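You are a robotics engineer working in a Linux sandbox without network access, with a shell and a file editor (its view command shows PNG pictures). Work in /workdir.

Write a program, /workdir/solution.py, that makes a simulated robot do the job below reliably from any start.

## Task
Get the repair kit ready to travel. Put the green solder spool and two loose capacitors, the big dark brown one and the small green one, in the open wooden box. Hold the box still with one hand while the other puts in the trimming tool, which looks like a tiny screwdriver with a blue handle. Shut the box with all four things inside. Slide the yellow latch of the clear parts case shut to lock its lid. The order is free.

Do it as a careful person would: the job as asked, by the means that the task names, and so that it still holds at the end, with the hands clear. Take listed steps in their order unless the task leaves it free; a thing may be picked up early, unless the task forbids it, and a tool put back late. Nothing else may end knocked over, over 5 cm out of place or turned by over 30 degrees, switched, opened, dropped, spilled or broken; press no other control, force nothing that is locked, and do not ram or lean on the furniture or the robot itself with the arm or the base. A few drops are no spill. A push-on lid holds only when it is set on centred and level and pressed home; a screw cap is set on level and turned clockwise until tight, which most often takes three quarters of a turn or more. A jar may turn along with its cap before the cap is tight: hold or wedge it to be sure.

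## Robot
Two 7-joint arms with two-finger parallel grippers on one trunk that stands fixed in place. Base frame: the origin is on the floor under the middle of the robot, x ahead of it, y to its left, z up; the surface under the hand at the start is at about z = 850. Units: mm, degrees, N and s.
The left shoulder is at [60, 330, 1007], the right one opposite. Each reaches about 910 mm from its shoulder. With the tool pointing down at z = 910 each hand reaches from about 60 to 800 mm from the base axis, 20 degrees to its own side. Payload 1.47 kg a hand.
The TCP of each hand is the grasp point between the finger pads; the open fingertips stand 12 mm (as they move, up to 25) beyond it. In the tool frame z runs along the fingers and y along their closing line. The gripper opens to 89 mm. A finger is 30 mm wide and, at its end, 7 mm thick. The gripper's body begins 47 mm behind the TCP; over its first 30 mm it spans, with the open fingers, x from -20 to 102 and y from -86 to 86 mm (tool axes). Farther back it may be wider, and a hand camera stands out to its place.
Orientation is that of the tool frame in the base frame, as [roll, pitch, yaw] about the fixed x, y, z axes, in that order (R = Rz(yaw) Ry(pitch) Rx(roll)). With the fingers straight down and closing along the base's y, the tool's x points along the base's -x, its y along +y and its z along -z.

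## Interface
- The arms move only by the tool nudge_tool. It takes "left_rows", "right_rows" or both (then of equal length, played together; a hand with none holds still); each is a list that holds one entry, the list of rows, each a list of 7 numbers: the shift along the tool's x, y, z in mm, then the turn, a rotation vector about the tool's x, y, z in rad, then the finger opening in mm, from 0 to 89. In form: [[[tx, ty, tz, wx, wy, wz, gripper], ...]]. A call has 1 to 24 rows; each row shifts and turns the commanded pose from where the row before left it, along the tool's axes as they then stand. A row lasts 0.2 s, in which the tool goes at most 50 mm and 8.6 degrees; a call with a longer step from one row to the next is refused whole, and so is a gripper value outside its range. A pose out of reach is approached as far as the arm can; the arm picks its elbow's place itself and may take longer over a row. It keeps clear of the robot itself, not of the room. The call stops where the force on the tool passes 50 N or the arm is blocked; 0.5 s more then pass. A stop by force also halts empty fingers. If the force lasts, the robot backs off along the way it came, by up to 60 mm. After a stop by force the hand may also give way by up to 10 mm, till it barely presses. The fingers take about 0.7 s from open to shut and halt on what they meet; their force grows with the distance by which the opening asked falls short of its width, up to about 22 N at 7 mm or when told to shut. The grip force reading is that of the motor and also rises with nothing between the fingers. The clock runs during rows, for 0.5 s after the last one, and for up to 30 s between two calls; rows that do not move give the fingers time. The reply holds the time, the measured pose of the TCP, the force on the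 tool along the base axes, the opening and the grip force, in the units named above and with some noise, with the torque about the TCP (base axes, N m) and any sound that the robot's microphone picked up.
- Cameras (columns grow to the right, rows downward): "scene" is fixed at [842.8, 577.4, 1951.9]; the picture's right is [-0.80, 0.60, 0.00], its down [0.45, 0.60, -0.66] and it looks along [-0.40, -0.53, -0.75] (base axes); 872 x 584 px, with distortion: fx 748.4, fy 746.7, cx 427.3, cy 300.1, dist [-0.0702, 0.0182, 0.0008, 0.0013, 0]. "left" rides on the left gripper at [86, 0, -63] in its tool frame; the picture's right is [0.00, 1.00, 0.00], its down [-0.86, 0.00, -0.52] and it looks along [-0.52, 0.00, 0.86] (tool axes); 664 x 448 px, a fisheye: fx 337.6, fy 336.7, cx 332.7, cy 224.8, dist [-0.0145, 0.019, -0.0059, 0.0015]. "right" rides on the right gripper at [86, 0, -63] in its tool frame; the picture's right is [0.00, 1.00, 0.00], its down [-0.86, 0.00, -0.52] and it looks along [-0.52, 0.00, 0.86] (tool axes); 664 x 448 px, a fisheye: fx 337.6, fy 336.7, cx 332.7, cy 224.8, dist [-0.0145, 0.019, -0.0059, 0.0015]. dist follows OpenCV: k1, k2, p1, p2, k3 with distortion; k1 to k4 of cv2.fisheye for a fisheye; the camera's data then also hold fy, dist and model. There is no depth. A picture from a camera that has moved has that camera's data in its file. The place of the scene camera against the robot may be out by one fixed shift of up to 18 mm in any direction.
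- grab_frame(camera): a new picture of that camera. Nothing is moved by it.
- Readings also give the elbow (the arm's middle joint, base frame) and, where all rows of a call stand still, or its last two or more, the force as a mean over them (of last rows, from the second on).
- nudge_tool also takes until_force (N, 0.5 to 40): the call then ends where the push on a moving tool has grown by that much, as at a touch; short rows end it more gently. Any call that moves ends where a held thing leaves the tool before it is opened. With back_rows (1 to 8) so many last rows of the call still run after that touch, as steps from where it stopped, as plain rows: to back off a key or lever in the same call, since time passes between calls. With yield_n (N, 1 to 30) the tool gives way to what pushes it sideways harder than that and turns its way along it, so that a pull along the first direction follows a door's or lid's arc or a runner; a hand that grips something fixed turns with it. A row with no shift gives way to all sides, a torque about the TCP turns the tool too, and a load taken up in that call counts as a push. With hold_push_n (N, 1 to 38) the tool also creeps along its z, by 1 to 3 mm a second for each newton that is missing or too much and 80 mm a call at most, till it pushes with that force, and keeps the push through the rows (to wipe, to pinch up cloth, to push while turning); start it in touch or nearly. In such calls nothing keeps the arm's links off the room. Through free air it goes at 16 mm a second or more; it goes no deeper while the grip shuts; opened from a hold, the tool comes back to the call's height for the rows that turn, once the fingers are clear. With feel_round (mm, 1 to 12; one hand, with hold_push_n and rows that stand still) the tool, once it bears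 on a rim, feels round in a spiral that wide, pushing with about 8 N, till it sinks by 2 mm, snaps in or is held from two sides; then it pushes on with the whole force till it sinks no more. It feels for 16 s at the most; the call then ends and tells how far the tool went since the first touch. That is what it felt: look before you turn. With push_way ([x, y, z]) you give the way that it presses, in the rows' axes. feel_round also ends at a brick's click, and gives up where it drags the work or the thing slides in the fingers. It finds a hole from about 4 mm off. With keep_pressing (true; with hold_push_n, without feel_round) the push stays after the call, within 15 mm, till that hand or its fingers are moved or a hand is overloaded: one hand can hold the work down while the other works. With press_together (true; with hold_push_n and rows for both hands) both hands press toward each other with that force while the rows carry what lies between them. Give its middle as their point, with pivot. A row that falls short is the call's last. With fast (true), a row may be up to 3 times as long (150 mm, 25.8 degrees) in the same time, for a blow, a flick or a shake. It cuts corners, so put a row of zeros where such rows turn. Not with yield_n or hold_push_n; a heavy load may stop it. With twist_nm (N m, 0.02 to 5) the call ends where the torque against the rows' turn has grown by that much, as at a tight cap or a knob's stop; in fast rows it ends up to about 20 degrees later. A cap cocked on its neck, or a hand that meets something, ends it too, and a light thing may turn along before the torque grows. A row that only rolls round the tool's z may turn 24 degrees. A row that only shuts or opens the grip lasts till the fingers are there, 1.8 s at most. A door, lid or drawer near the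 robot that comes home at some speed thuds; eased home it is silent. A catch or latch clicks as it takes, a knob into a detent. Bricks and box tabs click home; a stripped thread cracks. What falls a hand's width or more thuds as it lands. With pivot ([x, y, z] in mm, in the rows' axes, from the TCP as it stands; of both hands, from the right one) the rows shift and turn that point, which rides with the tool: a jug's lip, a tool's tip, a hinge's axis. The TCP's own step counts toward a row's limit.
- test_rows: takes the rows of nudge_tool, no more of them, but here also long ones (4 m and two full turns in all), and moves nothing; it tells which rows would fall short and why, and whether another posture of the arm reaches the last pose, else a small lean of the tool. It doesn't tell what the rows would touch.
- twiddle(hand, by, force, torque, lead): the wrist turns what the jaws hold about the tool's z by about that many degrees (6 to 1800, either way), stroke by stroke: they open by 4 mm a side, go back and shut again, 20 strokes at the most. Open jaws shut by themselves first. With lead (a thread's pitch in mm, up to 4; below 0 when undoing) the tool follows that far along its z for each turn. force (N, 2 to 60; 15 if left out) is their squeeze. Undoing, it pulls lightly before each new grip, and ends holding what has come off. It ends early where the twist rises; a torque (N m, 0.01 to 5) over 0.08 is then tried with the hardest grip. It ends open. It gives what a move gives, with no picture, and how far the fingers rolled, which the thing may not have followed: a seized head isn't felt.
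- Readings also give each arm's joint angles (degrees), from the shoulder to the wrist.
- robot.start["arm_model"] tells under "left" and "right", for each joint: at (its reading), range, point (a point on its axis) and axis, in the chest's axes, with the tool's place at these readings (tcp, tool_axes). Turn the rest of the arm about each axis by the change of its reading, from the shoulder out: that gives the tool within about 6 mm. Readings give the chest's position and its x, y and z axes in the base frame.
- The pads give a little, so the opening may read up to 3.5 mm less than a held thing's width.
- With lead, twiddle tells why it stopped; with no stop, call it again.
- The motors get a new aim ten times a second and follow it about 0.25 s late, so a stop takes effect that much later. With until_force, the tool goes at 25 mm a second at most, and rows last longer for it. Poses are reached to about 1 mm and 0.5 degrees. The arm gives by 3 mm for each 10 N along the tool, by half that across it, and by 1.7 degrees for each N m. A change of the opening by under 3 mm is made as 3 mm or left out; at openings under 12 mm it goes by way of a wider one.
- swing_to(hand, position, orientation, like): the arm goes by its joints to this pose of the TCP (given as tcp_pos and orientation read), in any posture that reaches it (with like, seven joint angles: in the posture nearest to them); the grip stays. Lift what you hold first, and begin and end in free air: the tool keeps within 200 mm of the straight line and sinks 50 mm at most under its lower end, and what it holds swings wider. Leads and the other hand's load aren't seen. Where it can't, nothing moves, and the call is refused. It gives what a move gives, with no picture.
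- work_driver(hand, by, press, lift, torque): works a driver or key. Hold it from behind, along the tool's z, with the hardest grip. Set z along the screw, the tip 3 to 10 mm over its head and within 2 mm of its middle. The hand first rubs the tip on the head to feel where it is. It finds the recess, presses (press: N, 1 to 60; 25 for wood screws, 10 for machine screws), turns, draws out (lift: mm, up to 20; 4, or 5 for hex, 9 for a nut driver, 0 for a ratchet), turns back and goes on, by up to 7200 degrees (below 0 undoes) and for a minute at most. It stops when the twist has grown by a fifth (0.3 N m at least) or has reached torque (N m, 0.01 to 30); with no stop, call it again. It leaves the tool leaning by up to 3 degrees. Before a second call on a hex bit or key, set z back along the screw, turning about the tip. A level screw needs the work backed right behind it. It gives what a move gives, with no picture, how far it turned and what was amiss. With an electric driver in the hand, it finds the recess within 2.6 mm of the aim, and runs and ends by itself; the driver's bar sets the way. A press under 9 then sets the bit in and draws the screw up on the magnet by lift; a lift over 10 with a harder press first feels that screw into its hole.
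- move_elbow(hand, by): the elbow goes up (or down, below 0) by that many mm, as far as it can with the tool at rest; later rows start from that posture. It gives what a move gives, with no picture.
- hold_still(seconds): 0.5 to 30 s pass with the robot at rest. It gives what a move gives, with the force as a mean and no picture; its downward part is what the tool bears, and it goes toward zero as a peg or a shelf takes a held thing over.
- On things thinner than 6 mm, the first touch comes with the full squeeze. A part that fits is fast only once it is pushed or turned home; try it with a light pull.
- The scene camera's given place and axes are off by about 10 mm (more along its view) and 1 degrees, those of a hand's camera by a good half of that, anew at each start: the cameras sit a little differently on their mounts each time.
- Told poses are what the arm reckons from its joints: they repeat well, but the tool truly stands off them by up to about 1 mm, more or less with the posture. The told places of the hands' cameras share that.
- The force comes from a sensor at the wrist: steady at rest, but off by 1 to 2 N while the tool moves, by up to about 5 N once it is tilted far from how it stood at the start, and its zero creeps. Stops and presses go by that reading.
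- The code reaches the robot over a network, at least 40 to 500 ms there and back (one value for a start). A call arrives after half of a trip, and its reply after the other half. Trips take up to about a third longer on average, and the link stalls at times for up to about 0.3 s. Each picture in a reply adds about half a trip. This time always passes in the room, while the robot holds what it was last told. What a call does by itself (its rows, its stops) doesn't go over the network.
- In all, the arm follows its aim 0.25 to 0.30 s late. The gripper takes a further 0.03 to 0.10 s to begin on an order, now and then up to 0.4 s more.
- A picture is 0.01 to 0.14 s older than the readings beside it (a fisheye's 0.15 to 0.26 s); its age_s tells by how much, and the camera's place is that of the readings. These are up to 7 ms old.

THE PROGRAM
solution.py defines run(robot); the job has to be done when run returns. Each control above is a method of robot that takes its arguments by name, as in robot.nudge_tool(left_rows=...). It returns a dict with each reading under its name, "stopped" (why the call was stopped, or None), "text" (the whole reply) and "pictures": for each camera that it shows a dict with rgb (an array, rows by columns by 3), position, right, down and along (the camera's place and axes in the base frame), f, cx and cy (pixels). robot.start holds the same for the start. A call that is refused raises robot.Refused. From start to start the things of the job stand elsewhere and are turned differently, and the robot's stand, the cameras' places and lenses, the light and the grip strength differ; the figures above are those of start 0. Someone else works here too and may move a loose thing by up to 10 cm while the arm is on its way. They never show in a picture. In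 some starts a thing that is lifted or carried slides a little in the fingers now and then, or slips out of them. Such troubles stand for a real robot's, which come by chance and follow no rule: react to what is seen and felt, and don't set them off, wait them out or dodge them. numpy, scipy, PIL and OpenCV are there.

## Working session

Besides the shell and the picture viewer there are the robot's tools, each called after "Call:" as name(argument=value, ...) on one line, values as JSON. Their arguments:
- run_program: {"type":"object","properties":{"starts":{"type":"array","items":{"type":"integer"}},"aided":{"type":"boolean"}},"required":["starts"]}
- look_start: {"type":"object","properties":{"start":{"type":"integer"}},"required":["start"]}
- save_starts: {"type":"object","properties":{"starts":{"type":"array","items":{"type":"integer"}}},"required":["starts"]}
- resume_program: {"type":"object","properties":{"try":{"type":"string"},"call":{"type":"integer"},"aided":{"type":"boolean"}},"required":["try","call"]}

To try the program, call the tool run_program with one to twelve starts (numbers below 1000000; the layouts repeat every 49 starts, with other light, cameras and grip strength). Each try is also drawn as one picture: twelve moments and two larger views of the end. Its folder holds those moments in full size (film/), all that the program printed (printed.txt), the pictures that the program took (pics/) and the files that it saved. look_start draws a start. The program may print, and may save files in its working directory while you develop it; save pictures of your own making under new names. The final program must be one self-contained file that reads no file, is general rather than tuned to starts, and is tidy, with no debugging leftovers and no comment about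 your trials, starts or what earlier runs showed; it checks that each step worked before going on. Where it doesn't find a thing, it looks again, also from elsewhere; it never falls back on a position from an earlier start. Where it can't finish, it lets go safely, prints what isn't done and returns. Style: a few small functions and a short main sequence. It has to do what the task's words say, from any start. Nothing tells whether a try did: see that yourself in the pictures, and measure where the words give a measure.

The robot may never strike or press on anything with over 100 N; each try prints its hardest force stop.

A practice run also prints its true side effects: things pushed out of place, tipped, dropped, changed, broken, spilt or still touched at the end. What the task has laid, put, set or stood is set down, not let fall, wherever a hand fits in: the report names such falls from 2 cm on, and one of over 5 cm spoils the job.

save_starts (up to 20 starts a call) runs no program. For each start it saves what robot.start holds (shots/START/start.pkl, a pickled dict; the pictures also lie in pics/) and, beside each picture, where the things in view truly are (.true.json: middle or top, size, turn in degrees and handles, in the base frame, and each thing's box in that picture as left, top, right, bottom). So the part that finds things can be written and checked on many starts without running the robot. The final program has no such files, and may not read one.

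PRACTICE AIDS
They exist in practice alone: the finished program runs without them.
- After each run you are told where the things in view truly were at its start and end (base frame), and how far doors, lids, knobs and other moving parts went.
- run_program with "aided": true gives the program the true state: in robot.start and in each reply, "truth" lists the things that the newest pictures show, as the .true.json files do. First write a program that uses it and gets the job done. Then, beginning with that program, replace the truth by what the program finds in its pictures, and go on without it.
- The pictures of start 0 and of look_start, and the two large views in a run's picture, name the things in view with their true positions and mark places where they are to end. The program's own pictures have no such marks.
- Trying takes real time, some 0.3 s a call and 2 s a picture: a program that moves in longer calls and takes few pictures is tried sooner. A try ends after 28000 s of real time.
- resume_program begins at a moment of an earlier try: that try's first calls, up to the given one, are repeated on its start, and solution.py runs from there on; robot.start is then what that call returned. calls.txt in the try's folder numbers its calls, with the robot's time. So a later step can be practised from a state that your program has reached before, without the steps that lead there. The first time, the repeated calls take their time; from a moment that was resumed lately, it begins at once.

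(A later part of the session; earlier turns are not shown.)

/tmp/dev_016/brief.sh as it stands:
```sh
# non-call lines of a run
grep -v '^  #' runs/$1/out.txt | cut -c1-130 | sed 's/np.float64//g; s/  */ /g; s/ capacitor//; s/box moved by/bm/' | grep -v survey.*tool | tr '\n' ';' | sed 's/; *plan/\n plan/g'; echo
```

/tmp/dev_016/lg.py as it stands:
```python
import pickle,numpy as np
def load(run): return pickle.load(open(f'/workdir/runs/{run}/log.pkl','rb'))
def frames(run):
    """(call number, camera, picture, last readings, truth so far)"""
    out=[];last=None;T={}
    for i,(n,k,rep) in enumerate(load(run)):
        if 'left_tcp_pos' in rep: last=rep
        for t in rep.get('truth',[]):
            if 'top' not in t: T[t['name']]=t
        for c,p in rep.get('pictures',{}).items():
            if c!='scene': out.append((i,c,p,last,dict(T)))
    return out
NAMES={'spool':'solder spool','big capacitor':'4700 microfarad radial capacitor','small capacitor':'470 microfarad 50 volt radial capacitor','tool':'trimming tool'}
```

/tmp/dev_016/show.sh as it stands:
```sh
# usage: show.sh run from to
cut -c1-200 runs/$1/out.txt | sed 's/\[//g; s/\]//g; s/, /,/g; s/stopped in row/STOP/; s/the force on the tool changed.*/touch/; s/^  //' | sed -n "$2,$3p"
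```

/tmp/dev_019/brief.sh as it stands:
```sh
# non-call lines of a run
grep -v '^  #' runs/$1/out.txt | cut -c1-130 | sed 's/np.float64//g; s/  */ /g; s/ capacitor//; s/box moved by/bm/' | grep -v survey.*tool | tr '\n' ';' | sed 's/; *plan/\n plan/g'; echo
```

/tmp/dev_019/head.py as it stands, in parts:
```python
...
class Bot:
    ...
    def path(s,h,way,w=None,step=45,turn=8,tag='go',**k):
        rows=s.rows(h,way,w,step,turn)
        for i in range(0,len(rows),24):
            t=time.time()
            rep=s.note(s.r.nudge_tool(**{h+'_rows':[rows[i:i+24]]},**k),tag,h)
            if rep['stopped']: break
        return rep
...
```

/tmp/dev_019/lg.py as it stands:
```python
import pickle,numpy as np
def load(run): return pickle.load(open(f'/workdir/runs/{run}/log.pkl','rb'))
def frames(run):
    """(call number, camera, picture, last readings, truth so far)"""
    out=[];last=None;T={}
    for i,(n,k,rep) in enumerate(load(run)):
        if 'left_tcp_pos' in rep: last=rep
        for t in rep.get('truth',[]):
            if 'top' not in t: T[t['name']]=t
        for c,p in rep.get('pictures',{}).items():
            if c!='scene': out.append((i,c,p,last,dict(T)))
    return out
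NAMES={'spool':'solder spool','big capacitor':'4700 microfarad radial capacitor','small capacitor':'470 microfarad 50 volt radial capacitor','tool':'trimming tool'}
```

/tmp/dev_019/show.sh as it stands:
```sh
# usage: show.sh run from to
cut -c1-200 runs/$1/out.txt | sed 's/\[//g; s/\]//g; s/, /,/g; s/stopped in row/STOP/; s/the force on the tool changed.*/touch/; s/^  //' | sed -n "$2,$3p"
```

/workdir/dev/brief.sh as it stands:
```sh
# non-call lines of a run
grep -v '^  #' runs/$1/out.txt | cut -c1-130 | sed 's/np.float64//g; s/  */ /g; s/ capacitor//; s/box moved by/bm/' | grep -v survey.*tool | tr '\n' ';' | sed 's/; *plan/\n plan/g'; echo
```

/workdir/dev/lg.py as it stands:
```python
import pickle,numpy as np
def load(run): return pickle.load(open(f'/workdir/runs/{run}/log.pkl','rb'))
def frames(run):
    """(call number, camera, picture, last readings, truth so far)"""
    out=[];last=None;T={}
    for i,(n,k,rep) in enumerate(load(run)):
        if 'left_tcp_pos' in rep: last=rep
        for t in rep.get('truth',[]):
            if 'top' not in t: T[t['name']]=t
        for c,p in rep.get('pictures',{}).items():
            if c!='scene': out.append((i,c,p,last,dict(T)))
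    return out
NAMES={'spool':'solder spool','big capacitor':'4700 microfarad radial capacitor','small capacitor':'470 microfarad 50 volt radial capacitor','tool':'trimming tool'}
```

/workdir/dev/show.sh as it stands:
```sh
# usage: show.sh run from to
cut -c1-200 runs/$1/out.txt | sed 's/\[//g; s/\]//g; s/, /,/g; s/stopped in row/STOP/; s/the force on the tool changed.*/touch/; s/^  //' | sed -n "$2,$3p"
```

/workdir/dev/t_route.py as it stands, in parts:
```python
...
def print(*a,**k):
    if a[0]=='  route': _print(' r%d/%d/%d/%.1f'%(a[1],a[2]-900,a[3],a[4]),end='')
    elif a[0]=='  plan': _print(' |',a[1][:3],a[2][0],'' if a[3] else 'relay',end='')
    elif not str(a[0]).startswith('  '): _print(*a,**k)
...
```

Call:
run_program(starts=[22,26,27,28,29,65])

```text
start 22: the program ran to its end; ended at 207 s after 113 calls; force stops 0; side effects: none; picture: runs/020_start22/film.png
truly, at the start (base frame, mm): solder spool middle [348.0, -48.0, 861.0], turned 152.0 degrees; wooden box top [418.0, 234.0, 860.0], turned 167.0 degrees; 4700 microfarad radial capacitor middle [411.0, 86.0, 859.0], turned 179.0 degrees; wooden box middle [418.0, 234.0, 873.0], turned 167.0 degrees; 470 microfarad 50 volt radial capacitor middle [230.0, -369.0, 856.0], turned 80.0 degrees; trimming tool middle [324.0, -229.0, 854.0], turned -36.0 degrees; wooden box lid middle [480.0, 219.0, 942.0], turned to 105.0 degrees (shut 0.0, open 105.0); case latch middle [624.0, -249.0, 907.0], slid to 0.0 (shut 12.0, open 0.0); 1000 microfarad axial capacitor middle [475.0, -48.0, 857.0], turned -27.0 degrees; 1000 microfarad axial capacitor middle [500.0, -84.0, 857.0], turned -14.0 degrees; 1000 microfarad axial capacitor middle [498.0, -64.0, 858.0], turned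 -14.0 degrees; 1000 microfarad axial capacitor middle [478.0, -15.0, 862.0], turned 22.0 degrees; 1000 microfarad axial capacitor middle [489.0, -28.0, 857.0], turned -160.0 degrees; 1000 microfarad axial capacitor middle [523.0, -119.0, 857.0], turned -26.0 degrees; 1000 microfarad axial capacitor middle [526.0, -104.0, 860.0], turned 157.0 degrees; 1000 microfarad axial capacitor middle [524.0, -75.0, 857.0], turned -25.0 degrees
truly, at the end (base frame, mm): solder spool middle [348.0, -48.0, 861.0], turned 152.0 degrees; wooden box top [419.0, 233.0, 860.0], turned 167.0 degrees; 4700 microfarad radial capacitor middle [411.0, 86.0, 859.0], turned 179.0 degrees; wooden box middle [419.0, 233.0, 873.0], turned 167.0 degrees; 470 microfarad 50 volt radial capacitor middle [230.0, -369.0, 856.0], turned 80.0 degrees; trimming tool middle [410.0, 255.0, 864.0], turned -106.0 degrees; wooden box lid middle [481.0, 219.0, 942.0], turned to 105.0 degrees (shut 0.0, open 105.0); case latch middle [624.0, -249.0, 907.0], slid to 0.0 (shut 12.0, open 0.0); empty label core middle [350.0, -360.0, 863.0], turned -90.0 degrees; 680 microfarad radial capacitor middle [501.0, -340.0, 856.0], turned -95.0 degrees; 680 microfarad radial capacitor middle [497.0, -361.0, 856.0], turned 121.0 degrees; 680 microfarad radial capacitor middle [511.0, -347.0, 858.0], turned 98.0 degrees; 680 microfarad radial capacitor middle [517.0, -332.0, 856.0], turned -82.0 degrees; 680 microfarad radial capacitor middle [522.0, -377.0, 859.0], turned 94.0 degrees; 680 microfarad radial capacitor middle [526.0, -351.0, 856.0], turned 97.0 degrees; 680 microfarad radial capacitor middle [528.0, -329.0, 856.0], turned -134.0 degrees
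truly, parts that move: wooden box lid turns from 0 (shut) to 105 (open) degrees: 105 at the start, 105 to 105 on the way, 105 at the end; case latch slides from 12 (shut) to 0 (open) mm: 0 at the start, 0 to 0 on the way, 0 at the end; tester switch slides from 0 (shut) to 14 (open) mm: 0 at the start, 0 to 0 on the way, 0 at the end; tester start key slides from 0 (shut) to 2 (open) mm: -0 at the start, -0 to -0 on the way, -0 at the end; tester dial turns from 0 (shut) to 120 (open) degrees: 0 at the start, 0 to 0 on the way, 0 at the end; tester cover turns from 0 (shut) to 100 (open) degrees: -0 at the start, -0 to -0 on the way, -0 at the end
lock_case: the left hand did not get there (None)
lock_case: the left hand did not get there (None)
free_hands: the left hand did not get there (None)
free_hands: the left hand did not get there (None)
free_hands: the left hand did not get there (None)
free_hands: the left hand did not get there (None)
Not done: the small capacitor is not in the box; the spool is not in the box; the big capacitor is not in the box; the box is not shut; the parts case is not locked
cpu 17 calls 114

start 26: the program ran to its end; ended at 279 s after 136 calls; force stops 0; side effects: none; picture: runs/020_start26/film.png
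truly, at the start (base frame, mm): solder spool middle [405.0, -90.0, 861.0], turned -162.0 degrees; wooden box top [394.0, 186.0, 860.0], turned 42.0 degrees; 4700 microfarad radial capacitor middle [389.0, -155.0, 859.0], turned 146.0 degrees; wooden box middle [394.0, 186.0, 873.0], turned 42.0 degrees; 470 microfarad 50 volt radial capacitor middle [441.0, -292.0, 856.0], turned -137.0 degrees; trimming tool middle [451.0, -201.0, 854.0], turned 70.0 degrees; wooden box lid middle [347.0, 143.0, 942.0], turned to 105.0 degrees (shut 0.0, open 105.0); case latch middle [624.0, -299.0, 907.0], slid to 0.0 (shut 12.0, open 0.0); 1000 microfarad axial capacitor middle [475.0, -98.0, 857.0], turned -27.0 degrees; 1000 microfarad axial capacitor middle [478.0, -65.0, 862.0], turned 22.0 degrees; 1000 microfarad axial capacitor middle [510.0, -47.0, 858.0], turned 33.0 degrees; 1000 microfarad axial capacitor middle [500.0, -134.0, 857.0], turned -14.0 degrees; 1000 microfarad axial capacitor middle [498.0, -114.0, 858.0], turned -14.0 degrees; 1000 microfarad axial capacitor middle [542.0, -24.0, 860.0], turned 29.0 degrees; 1000 microfarad axial capacitor middle [523.0, -169.0, 857.0], turned -26.0 degrees; 1000 microfarad axial capacitor middle [489.0, -78.0, 857.0], turned -160.0 degrees
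truly, at the end (base frame, mm): solder spool middle [371.0, 188.0, 871.0], turned -65.0 degrees; wooden box top [394.0, 184.0, 860.0], turned 42.0 degrees; 4700 microfarad radial capacitor middle [405.0, 149.0, 869.0], turned -139.0 degrees; wooden box middle [394.0, 184.0, 873.0], turned 42.0 degrees; 470 microfarad 50 volt radial capacitor middle [378.0, 223.0, 866.0], turned -139.0 degrees; trimming tool middle [419.0, 179.0, 864.0], turned 129.0 degrees; wooden box lid middle [394.0, 184.0, 900.0], turned to -0.0 degrees (shut 0.0, open 105.0); case latch middle [640.0, -302.0, 907.0], slid to 12.5 (shut 12.0, open 0.0)
truly, parts that move: wooden box lid turns from 0 (shut) to 105 (open) degrees: 105 at the start, -0 to 105 on the way, -0 at the end; case latch slides from 12 (shut) to 0 (open) mm: 0 at the start, 0 to 12.5 on the way, 12.5 at the end; tester switch slides from 0 (shut) to 14 (open) mm: 0 at the start, 0 to 0 on the way, 0 at the end; tester start key slides from 0 (shut) to 2 (open) mm: -0 at the start, -0 to -0 on the way, -0 at the end; tester dial turns from 0 (shut) to 120 (open) degrees: 0 at the start, 0 to 0 on the way, 0 at the end; tester cover turns from 0 (shut) to 100 (open) degrees: -0 at the start, -0 to -0 on the way, -0 at the end; parts case lid turns from 0 (shut) to 180 (open) degrees: -0 at the start, -0 to -0 on the way, -0 at the end
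The repair kit is ready to travel.
cpu 19 calls 137

start 27: the program ran to its end; ended at 349 s after 166 calls; force stops 0; side effects: none; picture: runs/020_start27/film.png
truly, at the start (base frame, mm): solder spool middle [355.0, -81.0, 861.0], turned 3.0 degrees; wooden box top [264.0, 73.0, 860.0], turned 116.0 degrees; 4700 microfarad radial capacitor middle [402.0, 82.0, 859.0], turned -90.0 degrees; wooden box middle [264.0, 73.0, 873.0], turned 116.0 degrees; 470 microfarad 50 volt radial capacitor middle [270.0, -229.0, 856.0], turned -137.0 degrees; trimming tool middle [215.0, -66.0, 854.0], turned -60.0 degrees; wooden box lid middle [292.0, 16.0, 942.0], turned to 105.0 degrees (shut 0.0, open 105.0); case latch middle [574.0, -249.0, 907.0], slid to 0.0 (shut 12.0, open 0.0); empty label core middle [300.0, -360.0, 863.0], turned -90.0 degrees; film capacitor middle [486.0, -194.0, 854.0], turned -136.0 degrees; 1000 microfarad axial capacitor middle [428.0, -15.0, 862.0], turned 22.0 degrees; 1000 microfarad axial capacitor middle [460.0, 3.0, 858.0], turned 33.0 degrees; 1000 microfarad axial capacitor middle [473.0, -119.0, 857.0], turned -26.0 degrees; film capacitor middle [493.0, -227.0, 854.0], turned -3.0 degrees; 680 microfarad radial capacitor middle [451.0, -340.0, 856.0], turned -95.0 degrees; 1000 microfarad axial capacitor middle [492.0, 26.0, 860.0], turned 29.0 degrees
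truly, at the end (base frame, mm): solder spool middle [287.0, 66.0, 871.0], turned 148.0 degrees; wooden box top [266.0, 69.0, 860.0], turned 114.0 degrees; 4700 microfarad radial capacitor middle [239.0, 50.0, 874.0], turned 96.0 degrees; wooden box middle [266.0, 69.0, 873.0], turned 114.0 degrees; 470 microfarad 50 volt radial capacitor middle [291.0, 94.0, 866.0], turned -32.0 degrees; trimming tool middle [242.0, 72.0, 864.0], turned 28.0 degrees; wooden box lid middle [266.0, 69.0, 900.0], turned to -0.0 degrees (shut 0.0, open 105.0); case latch middle [589.0, -251.0, 907.0], slid to 12.4 (shut 12.0, open 0.0); alcohol pump dish middle [400.0, -1050.0, 929.0], slid to -0.0 (shut 0.0, open 7.0)
truly, parts that move: wooden box lid turns from 0 (shut) to 105 (open) degrees: 105 at the start, -0 to 105 on the way, -0 at the end; case latch slides from 12 (shut) to 0 (open) mm: 0 at the start, 0 to 12.5 on the way, 12.4 at the end; parts scale tare button slides from 0 (shut) to 2 (open) mm: -0 at the start, -0 to -0 on the way, -0 at the end; tester switch slides from 0 (shut) to 14 (open) mm: 0 at the start, 0 to 0 on the way, 0 at the end; alcohol pump dish slides from 0 (shut) to 7 (open) mm: -0 at the start, -0 to -0 on the way, -0 at the end; parts case lid turns from 0 (shut) to 180 (open) degrees: -0 at the start, -0 to -0 on the way, -0 at the end
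The repair kit is ready to travel.
cpu 23 calls 167

start 28: the program ran to its end; ended at 734 s after 378 calls; force stops 0; side effects: none; picture: runs/020_start28/film.png
truly, at the start (base frame, mm): solder spool middle [346.0, -115.0, 861.0], turned 107.0 degrees; wooden box top [256.0, 178.0, 860.0], turned 148.0 degrees; 4700 microfarad radial capacitor middle [330.0, -50.0, 859.0], turned 29.0 degrees; wooden box middle [256.0, 178.0, 873.0], turned 148.0 degrees; 470 microfarad 50 volt radial capacitor middle [240.0, -249.0, 856.0], turned -7.0 degrees; trimming tool middle [402.0, -171.0, 854.0], turned 5.0 degrees; wooden box lid middle [311.0, 145.0, 942.0], turned to 105.0 degrees (shut 0.0, open 105.0); case latch middle [574.0, -249.0, 907.0], slid to 0.0 (shut 12.0, open 0.0); 1000 microfarad axial capacitor middle [450.0, -84.0, 857.0], turned -14.0 degrees; 1000 microfarad axial capacitor middle [473.0, -119.0, 857.0], turned -26.0 degrees; 1000 microfarad axial capacitor middle [425.0, -48.0, 857.0], turned -27.0 degrees; 1000 microfarad axial capacitor middle [448.0, -64.0, 858.0], turned -14.0 degrees; 1000 microfarad axial capacitor middle [476.0, -104.0, 860.0], turned 157.0 degrees; 1000 microfarad axial capacitor middle [492.0, -135.0, 860.0], turned 46.0 degrees; 1000 microfarad axial capacitor middle [474.0, -75.0, 857.0], turned -25.0 degrees; film capacitor middle [486.0, -194.0, 854.0], turned -136.0 degrees
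truly, at the end (base frame, mm): solder spool middle [346.0, -115.0, 861.0], turned 107.0 degrees; wooden box top [263.0, 119.0, 860.0], turned 158.0 degrees; 4700 microfarad radial capacitor middle [330.0, -50.0, 859.0], turned 29.0 degrees; wooden box middle [263.0, 119.0, 873.0], turned 158.0 degrees; 470 microfarad 50 volt radial capacitor middle [240.0, -248.0, 856.0], turned -10.0 degrees; wooden box lid middle [263.0, 119.0, 900.0], turned to -0.0 degrees (shut 0.0, open 105.0); case latch middle [590.0, -252.0, 907.0], slid to 12.5 (shut 12.0, open 0.0); parts scale tare button middle [439.0, 745.0, 869.0], slid to -0.0 (shut 0.0, open 2.0); alcohol pump dish middle [400.0, -1050.0, 929.0], slid to -0.0 (shut 0.0, open 7.0)
truly, parts that move: wooden box lid turns from 0 (shut) to 105 (open) degrees: 105 at the start, -0 to 105 on the way, -0 at the end; case latch slides from 12 (shut) to 0 (open) mm: 0 at the start, 0 to 12.5 on the way, 12.5 at the end; parts scale tare button slides from 0 (shut) to 2 (open) mm: -0 at the start, -0 to -0 on the way, -0 at the end; tester switch slides from 0 (shut) to 14 (open) mm: 0 at the start, 0 to 0 on the way, 0 at the end; alcohol pump dish slides from 0 (shut) to 7 (open) mm: -0 at the start, -0 to -0 on the way, -0 at the end; parts case lid turns from 0 (shut) to 180 (open) degrees: -0 at the start, -0 to -0 on the way, -0 at the end
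pack: no open box is in sight
pack: no open box is in sight
pack: no open box is in sight
pack: no open box is in sight
pack: no open box is in sight
pack: no open box is in sight
Not done: the small capacitor is not in the box; the spool is not in the box; the big capacitor is not in the box; the box is not shut
cpu 154 calls 379

start 29: the program ran to its end; ended at 337 s after 164 calls; force stops 0; side effects: none; picture: runs/020_start29/film.png
truly, at the start (base frame, mm): solder spool middle [254.0, -226.0, 861.0], turned -83.0 degrees; wooden box top [422.0, 202.0, 860.0], turned -86.0 degrees; 4700 microfarad radial capacitor middle [349.0, -129.0, 859.0], turned -26.0 degrees; wooden box middle [422.0, 202.0, 873.0], turned -86.0 degrees; 470 microfarad 50 volt radial capacitor middle [419.0, -158.0, 856.0], turned -69.0 degrees; trimming tool middle [352.0, -185.0, 854.0], turned 24.0 degrees; wooden box lid middle [417.0, 266.0, 942.0], turned to 105.0 degrees (shut 0.0, open 105.0); case latch middle [624.0, -249.0, 907.0], slid to 0.0 (shut 12.0, open 0.0); 1000 microfarad axial capacitor middle [500.0, -84.0, 857.0], turned -14.0 degrees; 1000 microfarad axial capacitor middle [475.0, -48.0, 857.0], turned -27.0 degrees; 1000 microfarad axial capacitor middle [523.0, -119.0, 857.0], turned -26.0 degrees; 1000 microfarad axial capacitor middle [498.0, -64.0, 858.0], turned -14.0 degrees; 1000 microfarad axial capacitor middle [478.0, -15.0, 862.0], turned 22.0 degrees; 1000 microfarad axial capacitor middle [526.0, -104.0, 860.0], turned 157.0 degrees; 1000 microfarad axial capacitor middle [510.0, 3.0, 858.0], turned 33.0 degrees; 1000 microfarad axial capacitor middle [542.0, -135.0, 860.0], turned 46.0 degrees
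truly, at the end (base frame, mm): solder spool middle [402.0, 213.0, 871.0], turned -94.0 degrees; wooden box top [421.0, 201.0, 860.0], turned -86.0 degrees; 4700 microfarad radial capacitor middle [455.0, 212.0, 869.0], turned -86.0 degrees; wooden box middle [421.0, 201.0, 873.0], turned -86.0 degrees; 470 microfarad 50 volt radial capacitor middle [386.0, 179.0, 866.0], turned -86.0 degrees; trimming tool middle [445.0, 190.0, 864.0], turned -175.0 degrees; wooden box lid middle [421.0, 201.0, 900.0], turned to -0.0 degrees (shut 0.0, open 105.0); case latch middle [639.0, -252.0, 907.0], slid to 12.5 (shut 12.0, open 0.0)
truly, parts that move: wooden box lid turns from 0 (shut) to 105 (open) degrees: 105 at the start, -0 to 105 on the way, -0 at the end; case latch slides from 12 (shut) to 0 (open) mm: 0 at the start, 0 to 12.5 on the way, 12.5 at the end; tester switch slides from 0 (shut) to 14 (open) mm: 0 at the start, 0 to 0 on the way, 0 at the end; tester start key slides from 0 (shut) to 2 (open) mm: -0 at the start, -0 to -0 on the way, -0 at the end; tester cover turns from 0 (shut) to 100 (open) degrees: -0 at the start, -0 to -0 on the way, -0 at the end; tester dial turns from 0 (shut) to 120 (open) degrees: 0 at the start, 0 to 0 on the way, 0 at the end; parts case lid turns from 0 (shut) to 180 (open) degrees: -0 at the start, -0 to -0 on the way, -0 at the end
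pack: no way to get the big capacitor into the box
The repair kit is ready to travel.
cpu 42 calls 165

start 65: the program ran to its end; ended at 290 s after 138 calls; force stops 0; side effects: none; picture: runs/020_start65/film.png
truly, at the start (base frame, mm): solder spool middle [385.0, -144.0, 861.0], turned 139.0 degrees; wooden box top [298.0, 89.0, 860.0], turned 153.0 degrees; 4700 microfarad radial capacitor middle [376.0, -209.0, 859.0], turned 166.0 degrees; wooden box middle [298.0, 89.0, 873.0], turned 153.0 degrees; 470 microfarad 50 volt radial capacitor middle [235.0, -228.0, 856.0], turned 132.0 degrees; trimming tool middle [330.0, -217.0, 854.0], turned -89.0 degrees; wooden box lid middle [355.0, 60.0, 942.0], turned to 105.0 degrees (shut 0.0, open 105.0); case latch middle [624.0, -249.0, 907.0], slid to 0.0 (shut 12.0, open 0.0); empty label core middle [350.0, -360.0, 863.0], turned -90.0 degrees; 1000 microfarad axial capacitor middle [500.0, -84.0, 857.0], turned -14.0 degrees; 1000 microfarad axial capacitor middle [523.0, -119.0, 857.0], turned -26.0 degrees; 1000 microfarad axial capacitor middle [475.0, -48.0, 857.0], turned -27.0 degrees; film capacitor middle [536.0, -194.0, 854.0], turned -136.0 degrees; 1000 microfarad axial capacitor middle [498.0, -64.0, 858.0], turned -14.0 degrees; 1000 microfarad axial capacitor middle [526.0, -104.0, 860.0], turned 157.0 degrees; 1000 microfarad axial capacitor middle [542.0, -135.0, 860.0], turned 46.0 degrees
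truly, at the end (base frame, mm): solder spool middle [299.0, 66.0, 871.0], turned -96.0 degrees; wooden box top [298.0, 88.0, 860.0], turned 153.0 degrees; 4700 microfarad radial capacitor middle [325.0, 112.0, 869.0], turned -29.0 degrees; wooden box middle [298.0, 88.0, 873.0], turned 153.0 degrees; 470 microfarad 50 volt radial capacitor middle [265.0, 61.0, 866.0], turned -20.0 degrees; trimming tool middle [294.0, 113.0, 864.0], turned -120.0 degrees; wooden box lid middle [297.0, 88.0, 900.0], turned to -0.0 degrees (shut 0.0, open 105.0); case latch middle [639.0, -252.0, 907.0], slid to 12.5 (shut 12.0, open 0.0)
truly, parts that move: wooden box lid turns from 0 (shut) to 105 (open) degrees: 105 at the start, -0 to 105 on the way, -0 at the end; case latch slides from 12 (shut) to 0 (open) mm: 0 at the start, 0 to 12.5 on the way, 12.5 at the end; tester switch slides from 0 (shut) to 14 (open) mm: 0 at the start, 0 to 0 on the way, 0 at the end; parts case lid turns from 0 (shut) to 180 (open) degrees: -0 at the start, -0 to -0 on the way, -0 at the end
The repair kit is ready to travel.
cpu 31 calls 139
```

```bash
cd /workdir; sh dev/show.sh 020_start22 30 62 | cut -c1-150; python3 - <<'E'
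import sys; sys.path.insert(0,'/workdir/dev')
from lg import *
L=load('020_start22')
for i,(n,k,r) in enumerate(L[:70]):
    for key in r:
        if 'reach' in key or 'short' in key: print(i,n,key,r[key])
E
```

```text
# 33 83 travel>swing r 363.6,198.7,1119.9 F 0.3,0.5,1.0 w 88.8 q 54,-1,3,109,22,36,147 
# 34 86 hold_box>travel r 364.2,197.8,967.6 F 0.1,0.0,0.8 w 19.5 q 54,8,7,122,42,14,126 
# 36 hold_box>look grab_frame right 
box moved by -1.7 -1.4 -0.1 (0.94,245)
# 37 89 pack>hold_box r 365.6,199.7,938.6 F 0.4,0.8,0.9 w 19.5 q 53,12,9,122,46,11,122 
# 38 91 hold_box>touch r 366.0,198.7,909.5 F 0.0,0.8,0.9 w 19.5 q 50,15,13,122,53,8,114 
# 39 93 hold_box>grip r 366.0,198.6,909.4 F 0.4,1.1,0.9 w 6.1 q 50,15,13,122,53,8,114 
route 18 940.0 70.0 0.45
# 40 98 put_in>travel l 352.0,364.5,945.2 F 0.0,0.2,-0.1 w 12.8 q -5,-34,-2,151,-1,63,-7 
# 41 102 put_in>travel l 418.8,279.5,941.7 F -0.4,-0.1,-0.1 w 12.8 q -14,-20,20,140,8,59,74 
# 43 put_in>look grab_frame left 
box moved by 1.5 0.8 0.3 (0.94,190)
# 44 106 pack>put_in l 416.2,278.5,940.7 F 0.0,-0.1,0.3 w 12.8 q -14,-21,21,141,8,59,75 
# 45 109 put_in>touch l 416.7,278.8,891.0 F -0.6,-0.2,0.8 w 12.8 q -14,-16,22,146,8,49,76 STOP 12 (left hand): touch
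down tool  11.5 -36.1  15.  87
# 46 110 put_in>let_go l 416.6,278.6,891.8 F -0.3,-0.1,-0.2 w 12.8 q -14,-16,22,146,8,49,76 
# 47 112 let_go>grip l 416.5,278.7,891.6 F -0.1,-0.2,0.1 w 19.9 q -14,-16,22,146,8,49,76 
# 48 114 pack>put_in l 416.6,278.9,971.0 F -0.2,0.1,0.2 w 19.9 q -14,-23,20,137,8,65,75 
# 49 116 park>travel l 416.2,278.6,1119.6 F 0.1,0.1,-0.1 w 19.9 q -14,-23,17,113,7,89,76 
# 50 120 travel>swing l 100.8,799.5,1120.6 F 0.1,0.3,-0.2 w 19.9 q -81,0,-4,92,0,88,5 
# 51 121 release_box>grip r 365.9,198.2,909.3 F 0.3,0.5,0.8 w 19.9 q 50,15,12,122,53,8,114 
# 52 122 pack>release_box r 366.7,198.7,969.7 F 0.2,0.7,0.9 w 19.9 q 54,9,6,121,39,15,129 
plan small capacitor left True -10.   0. -56. 13. 37. 20. None
# 53 125 park>travel r 366.7,199.8,1121.0 F 0.2,0.6,0.6 w 19.9 q 53,0,4,107,20,37,148 
# 54 130 travel>swing r 99.8,-800.2,1119.7 F -0.1,0.0,-0.2 w 19.9 q -79,0,-6,92,0,88,5 
# 55 137 travel>swing l 202.1,-248.0,1119.7 F 0.0,-0.2,0.4 w 19.9 q 71,18,4,71,4,82,-30 
# 56 140 line_up>travel l 256.2,-332.9,971.2 F 0.0,-0.3,0.2 w 26.0 q 70,40,4,61,3,70,-33 
pack: the left hand did not get there (None)
# 57 142 free_hands l 257.5,-331.3,982.4 F -0.3,0.2,0.0 w 26.0 q 69,40,4,60,3,72,-33 
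# 58 143 park>travel l 257.4,-331.2,982.2 F -0.3,0.3,0.1 w 26.0 q 69,40,4,60,3,72,-33 
# 59 144 park>travel l 257.4,-331.2,982.2 F -0.4,0.3,0.0 w 26.0 q 69,40,4,60,3,72,-33 
pack: the left hand did not get there (None)
# 60 145 free_hands l 257.3,-331.2,983.4 F 0.0,0.2,0.2 w 26.0 q 69,40,4,60,3,72,-33 
56 nudge_tool left hand out of reach, approached as far as the arm can row 9 (row 9: the arm would meet the other arm; short by 27.0 mm and 0.0 degrees)
57 nudge_tool left hand out of reach, approached as far as the arm can row 2 (row 2: the arm would meet the other arm; short by 13.0 mm and 0.0 degrees)
58 nudge_tool left hand out of reach, approached as far as the arm can row 1 (row 1: the arm would meet the other arm; short by 21.0 mm and 0.0 degrees)
59 nudge_tool left hand out of reach, approached as far as the arm can row 1 (row 1: the arm would meet the other arm; short by 22.0 mm and 0.0 degrees)
60 nudge_tool left hand out of reach, approached as far as the arm can row 1 (row 1: the arm would meet the other arm; short by 12.0 mm and 0.0 degrees)
61 nudge_tool left hand out of reach, approached as far as the arm can row 1 (row 1: the arm would meet the other arm; short by 21.0 mm and 0.0 degrees)
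62 nudge_tool left hand out of reach, approached as far as the arm can row 1 (row 1: the arm would meet the other arm; short by 21.0 mm and 0.0 degrees)
63 nudge_tool left hand out of reach, approached as far as the arm can row 1 (row 1: the arm would meet the other arm; short by 13.0 mm and 0.0 degrees)
64 nudge_tool left hand out of reach, approached as far as the arm can row 1 (row 1: the arm would meet the other arm; short by 21.0 mm and 0.0 degrees)
65 nudge_tool left hand out of reach, approached as far as the arm can row 1 (row 1: the arm would meet the other arm; short by 21.0 mm and 0.0 degrees)
66 nudge_tool left hand out of reach, approached as far as the arm can row 1 (row 1: the arm would meet the other arm; short by 13.0 mm and 0.0 degrees)
67 nudge_tool left hand out of reach, approached as far as the arm can row 1 (row 1: the arm would meet the other arm; short by 21.0 mm and 0.0 degrees)
68 nudge_tool left hand out of reach, approached as far as the arm can row 1 (row 1: the arm would meet the other arm; short by 21.0 mm and 0.0 degrees)
69 nudge_tool left hand out of reach, approached as far as the arm can row 1 (row 1: the arm would meet the other arm; short by 13.0 mm and 0.0 degrees)
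```

```bash
cd /workdir; sh dev/brief.sh 020_start28 | cut -c1-700 | head -8; sh dev/show.sh 020_start28 22 60 | cut -c1-150
```

```text
 survey 160 (0.95, 338) {'too': (384.0, -174.0, 5), 'big': (326.0, -51.0, 29), 'spo': (346.0, -114.0, 105), 'sma': (236.0, -250.0
 plan tool right True [ 10. -0. -56.] [12. 36. 10.] [[-0.0, 0.6, -0.8], [43.8, -46.1, 58.2]]; seen tool [ 384.6 -173.3] 5 off 0.8 0 doubt 0.039 (0.31, 7);pack: the box is not where it was; route 18 940.0 0.0 0.45; survey 160 (0.93, 411) {'too': (385.0, -174.0, 5), 'spo': (346.0, -114.0, 102), 'big': (326.0, -52.0, 29), 'sma': (236.0, -249.0
 plan tool right True [ 19. -0. -54.] [ 12. -35. 11.] [[-0.6, 0.0, -0.8], [20.1, 68.8, 58.2]]; seen tool [ 383.8 -173.4] 5 off 0.9 -1 doubt 0.041 (0.39, 7); bm [1.8 0.5] -0.2 (0.79, 247); route 18 1060.0 0.0 0.2; bm [-0.3 -0.4] 0.0 (1.0, 218); down tool [ 11.4 -36.1 10.4] 87
 plan small right True [ 0. 0. -57.] [17. 38. 18.] None; seen small [ 236.5 -246.5] 170 off 2.2 -1 doubt 0.058 ; route 18 900.0 -70.0 0.45; bm [-6.6 0. ] -0.8 (0.81, 151); down small [17.7 36.6 53.5] -180;pack: the small did not go down into the box; route 18 900.0 70.0 0.45; survey 160 (0.91, 294) {'spo': (346.0, -114.0, 114), 'big': (326.0, -52.0, 28), 'sma': (235.0, -248.0, 166), 'box': (262.0, 120.;pack: no open box is in sight; survey 160 (0.86, 298) {'big': (326.0, -52.0, 29), 'spo': (346.0, -114.0, 99), 'sma': (237.0, -248.0, 170), 'box': (262.0, 119.0;pack: no open box is in sight; survey 160 (0.87, 294) {'spo': (345.0, -114.0, 98), 'big': (326.0, -52.0, 29), 'sma': (236.0, -247.0, 1
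# 26 56 pack>pick_up r 371.5,-174.4,914.8 F -0.2,-0.3,0.0 w 26.4 q 30,-27,-2,154,-7,44,-152 
# 27 58 pick_up>touch r 378.1,-174.3,877.9 F -0.2,0.0,0.1 w 26.4 q 30,-21,-2,156,-8,36,-152 
# 28 60 pick_up>grip r 378.0,-174.3,878.0 F -0.3,0.1,0.0 w 12.8 q 30,-21,-2,156,-8,36,-152 
# 29 61 pack>pick_up r 368.3,-174.4,939.9 F -0.2,0.0,-0.2 w 12.8 q 29,-30,0,152,-6,49,-153 
# 30 63 travel>swing l 242.5,239.8,1120.4 F 0.3,0.5,-0.5 w 88.8 q -13,-39,0,130,30,116,53 
# 31 65 hold_box>travel l 242.5,240.6,968.2 F 0.1,0.5,-0.5 w 19.6 q -13,-38,2,154,30,94,41 
# 33 hold_box>look grab_frame left 
pack: the box is not where it was
# 34 68 free_hands l 259.6,268.1,1006.4 F 0.1,0.4,-0.5 w 19.6 q -15,-35,-1,145,26,100,41 
# 35 69 free_hands>grip r 368.4,-174.5,940.2 F -0.2,-0.3,-0.1 w 12.8 q 29,-30,0,152,-6,49,-153 
# 36 71 free_hands r 368.2,-174.9,989.8 F -0.3,-0.3,-0.2 w 12.8 q 30,-33,-1,146,-5,58,-154 
# 37 72 park>travel l 259.3,267.5,1119.9 F 0.1,0.5,-0.5 w 19.6 q -14,-34,-2,127,28,116,49 
# 38 75 travel>swing l 99.8,800.6,1120.2 F 0.0,-0.1,0.1 w 19.6 q -81,0,-4,92,0,88,5 
route 18 940.0 0.0 0.45
# 39 76 set_on_table>travel r 368.7,-174.7,939.8 F -0.3,-0.1,-0.1 w 12.8 q 30,-30,-1,152,-6,49,-153 
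# 40 77 free_hands>set_on_table r 372.8,-174.2,915.5 F -0.2,0.0,0.3 w 12.8 q 30,-26,-1,154,-6,44,-152 
# 41 79 set_on_table>touch r 377.8,-174.2,885.9 F -0.2,-0.1,0.0 w 12.8 q 29,-22,-2,156,-7,37,-152 
# 42 81 set_on_table>touch r 378.4,-173.6,877.8 F -0.3,-0.2,0.3 w 12.8 q 29,-21,-2,156,-8,35,-152 STOP 3 (right hand): touch
# 43 82 set_on_table>let_go r 378.3,-173.7,878.9 F -0.3,-0.1,0.0 w 12.8 q 29,-21,-2,156,-8,36,-152 
# 44 82 let_go>grip r 378.4,-173.6,879.0 F -0.1,-0.2,0.0 w 26.8 q 29,-21,-2,156,-8,36,-152 
# 45 84 free_hands>set_on_table r 368.8,-174.6,932.3 F 0.2,0.0,-0.2 w 26.8 q 30,-29,-2,153,-6,47,-152 
# 46 86 park>travel r 368.6,-174.6,1120.2 F 0.2,-0.4,-0.2 w 26.8 q 32,-32,-2,124,-5,80,-154 
# 47 90 travel>swing r 99.6,-799.6,1119.7 F 0.2,-0.1,-0.2 w 26.8 q -76,0,-9,92,0,88,5 
# 48 94 travel>swing l 340.9,219.7,1130.0 F 0.0,0.0,-0.5 w 19.6 q 16,-16,1,105,6,110,-142 
# 49 95 lookout>travel l 340.7,219.9,1130.1 F 0.2,0.0,-0.5 w 88.4 q 16,-16,1,105,6,110,-142 
# 51 survey>look_around grab_frame left 
# 52 98 travel>swing l 430.8,229.9,1129.6 F -0.2,-0.5,-0.3 w 88.4 q 15,-13,0,103,1,95,-146 
# 54 survey>look_around grab_frame left 
# 55 101 travel>swing l 360.0,20.6,1129.8 F 0.0,0.1,-0.3 w 88.4 q 37,6,1,83,13,107,-120 
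# 57 survey>look_around grab_frame left 
# 58 110 travel>swing l 100.7,799.9,1119.6 F 0.0,-0.3,-0.2 w 88.4 q -57,0,-28,92,0,88,5 
# 59 114 travel>swing r 339.5,-219.1,1129.9 F 0.4,0.5,-0.3 w 26.8 q 16,-16,0,105,6,110,-142 
# 60 115 lookout>travel r 339.7,-219.3,1130.0 F 0.3,0.2,-0.1 w 88.8 q 16,-16,0,105,6,110,-142 
# 62 survey>look_around grab_frame right 
# 63 118 travel>swing r 430.6,-230.1,1129.9 F 0.1,0.2,0.0 w 88.8 q 15,-13,-1,103,1,95,-146 
# 65 survey>look_around grab_frame right 
# 66 120 travel>swing r 360.6,-19.5,1130.0 F -0.1,0.4,-0.1 w 88.8 q 38,6,1,82,13,108,-119 
# 68 survey>look_around grab_frame right 
survey 160 (0.93,411) {'too': (385.0,-174.0,5),'spo': (346.0,-114.0,102),'big': (326.0,-52.0,29),'sma': (236.0,-249.0,171),'box': (264.0,120.0,158),'l
```

```bash
cd /workdir; sh dev/show.sh 020_start28 61 112 | cut -c1-150
```

```text
plan tool right True  19.  -0. -54.  12. -35.  11. -0.6,0.0,-0.8,20.1,68.8,58.2
# 69 147 travel>swing r 359.4,-176.3,1120.1 F 0.1,-0.6,0.2 w 88.8 q 35,-42,-1,134,-11,71,-150 
# 70 149 line_up>travel r 359.3,-176.5,931.4 F 0.0,-0.3,0.0 w 26.8 q 32,-38,-1,162,-15,39,-144 
# 72 line_up>look grab_frame right 
seen tool  383.8 -173.4 5 off 0.9 -1 doubt 0.041 (0.39,7)
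# 73 152 pack>pick_up r 364.5,-174.7,914.8 F 0.1,-0.1,0.0 w 26.8 q 31,-35,-1,163,-16,34,-142 
# 74 154 pick_up>touch r 377.8,-173.8,879.0 F -0.1,-0.2,1.2 w 26.4 q 28,-26,-1,164,-20,24,-140 STOP 8 (right hand): touch
# 75 155 pack>pick_up r 377.8,-173.9,879.9 F 0.1,-0.4,0.4 w 26.8 q 28,-26,-1,164,-20,24,-140 
# 76 156 pick_up>grip r 377.9,-173.9,879.9 F 0.0,-0.6,0.5 w 13.2 q 28,-26,-1,164,-20,24,-140 
# 77 158 pack>pick_up r 358.8,-175.0,939.3 F 0.1,-0.3,-0.1 w 13.2 q 33,-39,-2,161,-15,40,-143 
# 78 162 travel>swing l 219.9,62.8,1119.7 F 0.5,0.7,0.8 w 88.4 q 81,-54,1,146,-36,70,-113 
# 79 164 hold_box>travel l 220.4,63.8,968.0 F 0.2,0.5,0.9 w 20.0 q 77,-54,0,168,-44,49,-99 
# 81 hold_box>look grab_frame left 
box moved by 1.8 0.5 -0.2 (0.79,247)
# 82 166 pack>hold_box l 217.8,64.0,937.7 F 0.4,0.4,0.8 w 20.0 q 75,-51,1,172,-48,44,-95 
# 83 168 hold_box>touch l 217.1,63.4,908.2 F 0.4,0.5,1.0 w 20.0 q 73,-46,1,174,-54,38,-88 
# 84 169 hold_box>grip l 217.2,63.6,908.1 F 0.6,0.9,1.0 w 6.0 q 73,-46,1,174,-54,38,-88 
route 18 1060.0 0.0 0.2
# 85 175 put_in>travel r 270.3,149.6,967.1 F -0.4,-0.2,0.3 w 12.8 q 46,30,28,78,-11,94,4 
# 86 176 put_in>travel r 265.8,163.5,945.4 F -0.2,0.1,0.6 w 12.8 q 48,34,27,75,-12,95,9 
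# 88 put_in>look grab_frame right 
box moved by -0.3 -0.4 0.0 (1.0,218)
# 89 178 pack>put_in r 267.2,163.1,943.2 F 0.2,0.3,0.5 w 12.8 q 48,35,27,75,-12,94,10 
# 90 182 put_in>touch r 267.6,164.1,890.0 F 0.3,0.1,1.2 w 12.8 q 48,36,26,81,-13,86,10 STOP 12 (right hand): touch
down tool  11.4 -36.1  10.4 87
# 91 182 put_in>let_go r 267.4,164.1,890.7 F -0.1,0.1,0.2 w 12.8 q 48,36,26,81,-13,86,10 
# 92 183 let_go>grip r 267.5,164.2,890.7 F 0.0,-0.2,0.2 w 20.0 q 48,36,26,81,-13,86,10 
# 93 185 pack>put_in r 266.4,163.8,974.6 F 0.1,-0.1,-0.3 w 20.0 q 49,34,27,70,-11,99,9 
# 94 190 park>travel r 243.9,108.2,1120.1 F 0.4,0.2,0.2 w 20.0 q 49,24,27,60,-8,118,8 
# 95 193 travel>swing r 99.4,-799.9,1120.1 F 0.0,-0.2,-0.1 w 20.0 q -70,0,-15,92,0,88,5 
# 96 194 release_box>grip l 217.1,63.5,907.9 F 0.2,0.5,0.6 w 20.0 q 73,-46,1,174,-54,38,-88 
# 97 196 pack>release_box l 216.8,64.2,967.9 F 0.4,0.7,0.3 w 20.0 q 78,-54,0,169,-44,50,-99 
plan small capacitor right True   0.   0. -57. 17. 38. 18. None
# 98 198 park>travel l 216.5,64.1,1120.0 F 0.4,0.7,0.6 w 20.0 q 81,-55,1,146,-35,70,-113  heard: thud
# 99 202 travel>swing l 99.7,800.1,1119.7 F 0.1,-0.1,0.0 w 20.0 q -78,0,-8,92,0,88,5 
# 100 205 travel>swing r 236.4,-248.5,1119.5 F 0.4,-0.1,0.3 w 20.0 q 23,-53,1,132,1,101,33 
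# 101 208 line_up>travel r 236.5,-248.5,930.9 F 0.3,-0.4,0.2 w 26.0 q 23,-62,1,167,1,75,32 
# 103 line_up>look grab_frame right 
seen small capacitor  236.5 -246.5 170 off 2.2 -1 doubt 0.058 
# 104 210 pack>pick_up r 236.6,-246.7,914.4 F 0.3,-0.1,0.2 w 26.0 q 23,-61,2,169,2,72,33 
# 105 212 pick_up>touch r 236.3,-246.8,875.2 F 0.3,-0.2,-0.2 w 26.0 q 23,-58,2,175,2,64,33 
# 106 214 pick_up>grip r 236.3,-246.8,875.3 F 0.4,0.0,0.1 w 12.0 q 23,-58,2,175,2,64,33 
# 107 215 pack>pick_up r 236.6,-246.8,938.5 F 0.2,0.0,-0.3 w 12.0 q 23,-61,2,165,2,76,33 
route 18 900.0 -70.0 0.45
# 108 220 put_in>travel r 232.5,92.3,939.2 F -0.1,-0.4,-0.1 w 12.0 q 68,-1,0,123,0,58,-90 
# 110 put_in>look grab_frame right 
box moved by -6.6  0.  -0.8 (0.81,151)
# 111 223 pack>put_in r 237.4,90.4,940.8 F -0.1,0.0,-0.3 w 12.0 q 68,-1,-1,122,0,59,-91 
# 112 224 put_in>touch r 237.9,91.1,929.4 F 0.2,0.0,0.7 w 12.0 q 67,0,0,123,0,57,-91 STOP 5 (right hand): touch
down small capacitor 17.7 36.6 53.5 -180
pack: the small capacitor did not go down into the box
# 113 225 free_hands>grip r 237.5,89.5,929.5 F -0.1,0.2,0.6 w 12.0 q 67,0,0,123,0,57,-91 
```

View /workdir/runs/020_start28/film.png

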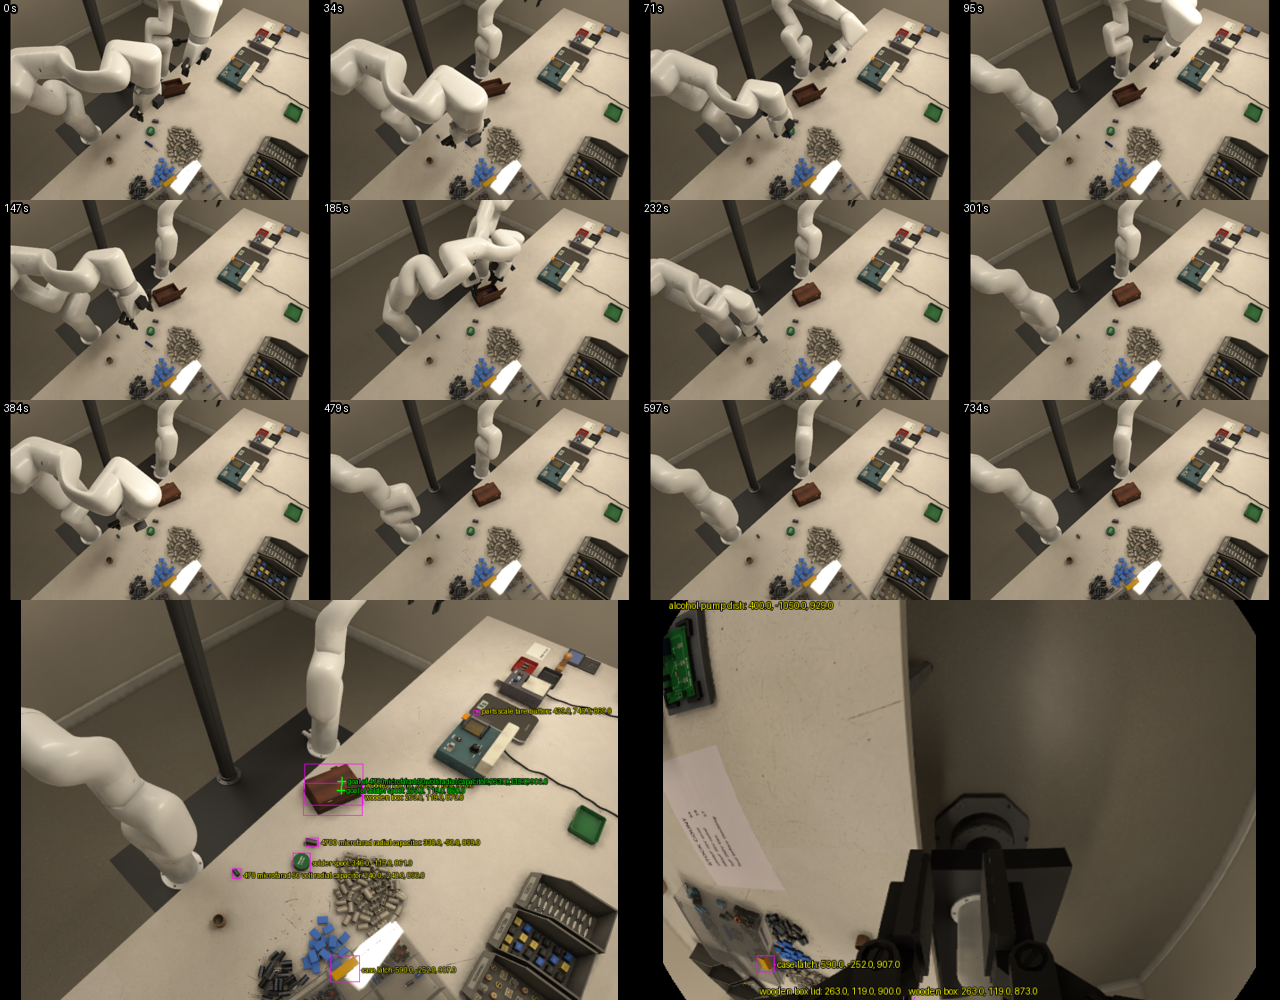

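```bash
cd /workdir; python3 - <<'E'
import sys; sys.path.insert(0,'/workdir/dev')
from lg import *
L=load('020_start28')
for i in range(82,101):
    n,k,r=L[i]
    if 'left_contact_force' in r: print(i,n,r['time_s'],r['left_contact_force'],r['left_moment'],'|',r['right_contact_force'],r['right_moment'],r['right_orientation'],r['right_elbow'])
E
sed -n 92,102p runs/020_start28/calls.txt | cut -c1-150; ls runs/020_start28/film
```

```text
82 nudge_tool 165.8 [0.4, 0.4, 0.8] [-0.04, 0.11, -0.07] | [-0.1, -0.3, -0.1] [0.05, -0.02, 0.02] [179.8, 20.4, -175.2] [-59.0, -409.2, 1268.2]
83 nudge_tool 167.7 [0.4, 0.5, 1.0] [-0.04, 0.13, -0.08] | [-0.2, -0.6, 0.1] [0.08, -0.02, 0.03] [179.8, 20.4, -175.2] [-59.0, -409.2, 1268.2]
84 nudge_tool 168.7 [0.6, 0.9, 1.0] [-0.05, 0.11, -0.08] | [0.2, -0.5, 0.3] [0.07, 0.04, 0.02] [179.8, 20.4, -175.2] [-59.0, -409.2, 1268.2]
85 nudge_tool 175.1 [0.4, 0.1, 0.9] [-0.08, 0.09, -0.12] | [-0.4, -0.2, 0.3] [0.03, -0.06, 0.02] [-178.2, 18.6, 70.4] [171.8, -180.0, 1239.0]
86 nudge_tool 176.0 [0.3, 0.2, 0.9] [-0.1, 0.11, -0.09] | [-0.2, 0.1, 0.6] [0.02, -0.04, 0.01] [-179.7, 20.4, 66.0] [177.2, -160.9, 1222.0]
87 hold_still 177.1 [0.3, 0.1, 0.9] [-0.05, 0.14, -0.09] | [0.2, -0.1, 0.5] [0.03, 0.02, -0.01] [-179.7, 20.5, 66.0] [177.2, -160.9, 1222.0]
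89 nudge_tool 178.2 [0.5, 0.2, 0.8] [-0.05, 0.12, -0.09] | [0.2, 0.3, 0.5] [-0.01, 0.0, 0.0] [-179.7, 20.5, 65.5] [178.0, -161.0, 1222.0]
90 nudge_tool 181.5 [0.6, 0.6, 0.8] [-0.06, 0.13, -0.07] | [0.3, 0.1, 1.2] [0.02, 0.04, -0.02] [-179.9, 20.1, 65.5] [183.9, -157.1, 1215.0]
91 nudge_tool 182.3 [0.5, 0.5, 0.9] [-0.05, 0.13, -0.09] | [-0.1, 0.1, 0.2] [-0.01, -0.03, 0.02] [-179.9, 20.1, 65.5] [183.9, -157.1, 1215.0]
92 nudge_tool 183.4 [0.6, 0.5, 0.9] [-0.06, 0.12, -0.08] | [0.0, -0.2, 0.2] [0.04, -0.02, 0.01] [-179.9, 20.1, 65.5] [183.9, -157.1, 1215.0]
93 nudge_tool 185.3 [0.6, 0.6, 0.9] [-0.06, 0.15, -0.08] | [0.1, -0.1, -0.3] [-0.01, 0.01, -0.01] [-179.7, 20.4, 65.5] [175.1, -160.9, 1223.1]
94 nudge_tool 189.6 [0.5, 0.4, -0.7] [-0.09, 0.11, -0.08] | [0.4, 0.2, 0.2] [0.0, 0.04, -0.01] [-179.9, 20.4, 65.4] [147.9, -192.1, 1255.9]
95 swing_to 193.4 [0.2, 0.4, -0.7] [-0.08, 0.11, -0.06] | [0.0, -0.2, -0.1] [0.03, 0.0, 0.0] [-179.9, -0.1, -90.2] [64.1, -380.0, 1300.0]
96 nudge_tool 194.5 [0.2, 0.5, 0.6] [-0.05, 0.1, -0.07] | [0.1, -0.1, 0.1] [0.02, 0.01, 0.0] [-179.9, -0.1, -90.1] [64.1, -380.0, 1300.0]
97 nudge_tool 195.9 [0.4, 0.7, 0.3] [-0.06, 0.09, -0.07] | [0.2, -0.2, 0.1] [0.03, 0.03, 0.0] [-179.9, -0.1, -90.1] [64.1, -380.0, 1300.0]
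98 nudge_tool 198.2 [0.4, 0.7, 0.6] [-0.08, 0.09, -0.1] | [0.1, 0.1, 0.1] [-0.02, 0.0, 0.0] [-179.9, -0.1, -90.1] [64.1, -380.0, 1300.0]
99 swing_to 202.5 [0.1, -0.1, 0.0] [0.01, 0.01, 0.0] | [0.2, -0.1, 0.2] [0.03, 0.03, 0.0] [-179.9, -0.1, -90.1] [64.1, -380.0, 1300.0]
100 swing_to 205.2 [-0.2, -0.1, -0.3] [0.01, -0.04, 0.0] | [0.4, -0.1, 0.3] [0.02, 0.04, 0.0] [-179.8, 0.0, -9.0] [-127.1, -410.0, 1224.1]
92 183.4 s nudge_tool
93 185.3 s nudge_tool
94 189.6 s nudge_tool
95 193.4 s swing_to
96 194.5 s nudge_tool
97 195.9 s nudge_tool
98 198.2 s nudge_tool
99 202.5 s swing_to
100 205.2 s swing_to
101 207.7 s nudge_tool
102 208.8 s hold_still
00_0s.png
01_34s.png
02_71s.png
03_95s.png
04_147s.png
05_185s.png
06_232s.png
07_301s.png
08_384s.png
09_479s.png
10_597s.png
11_734s.png
```

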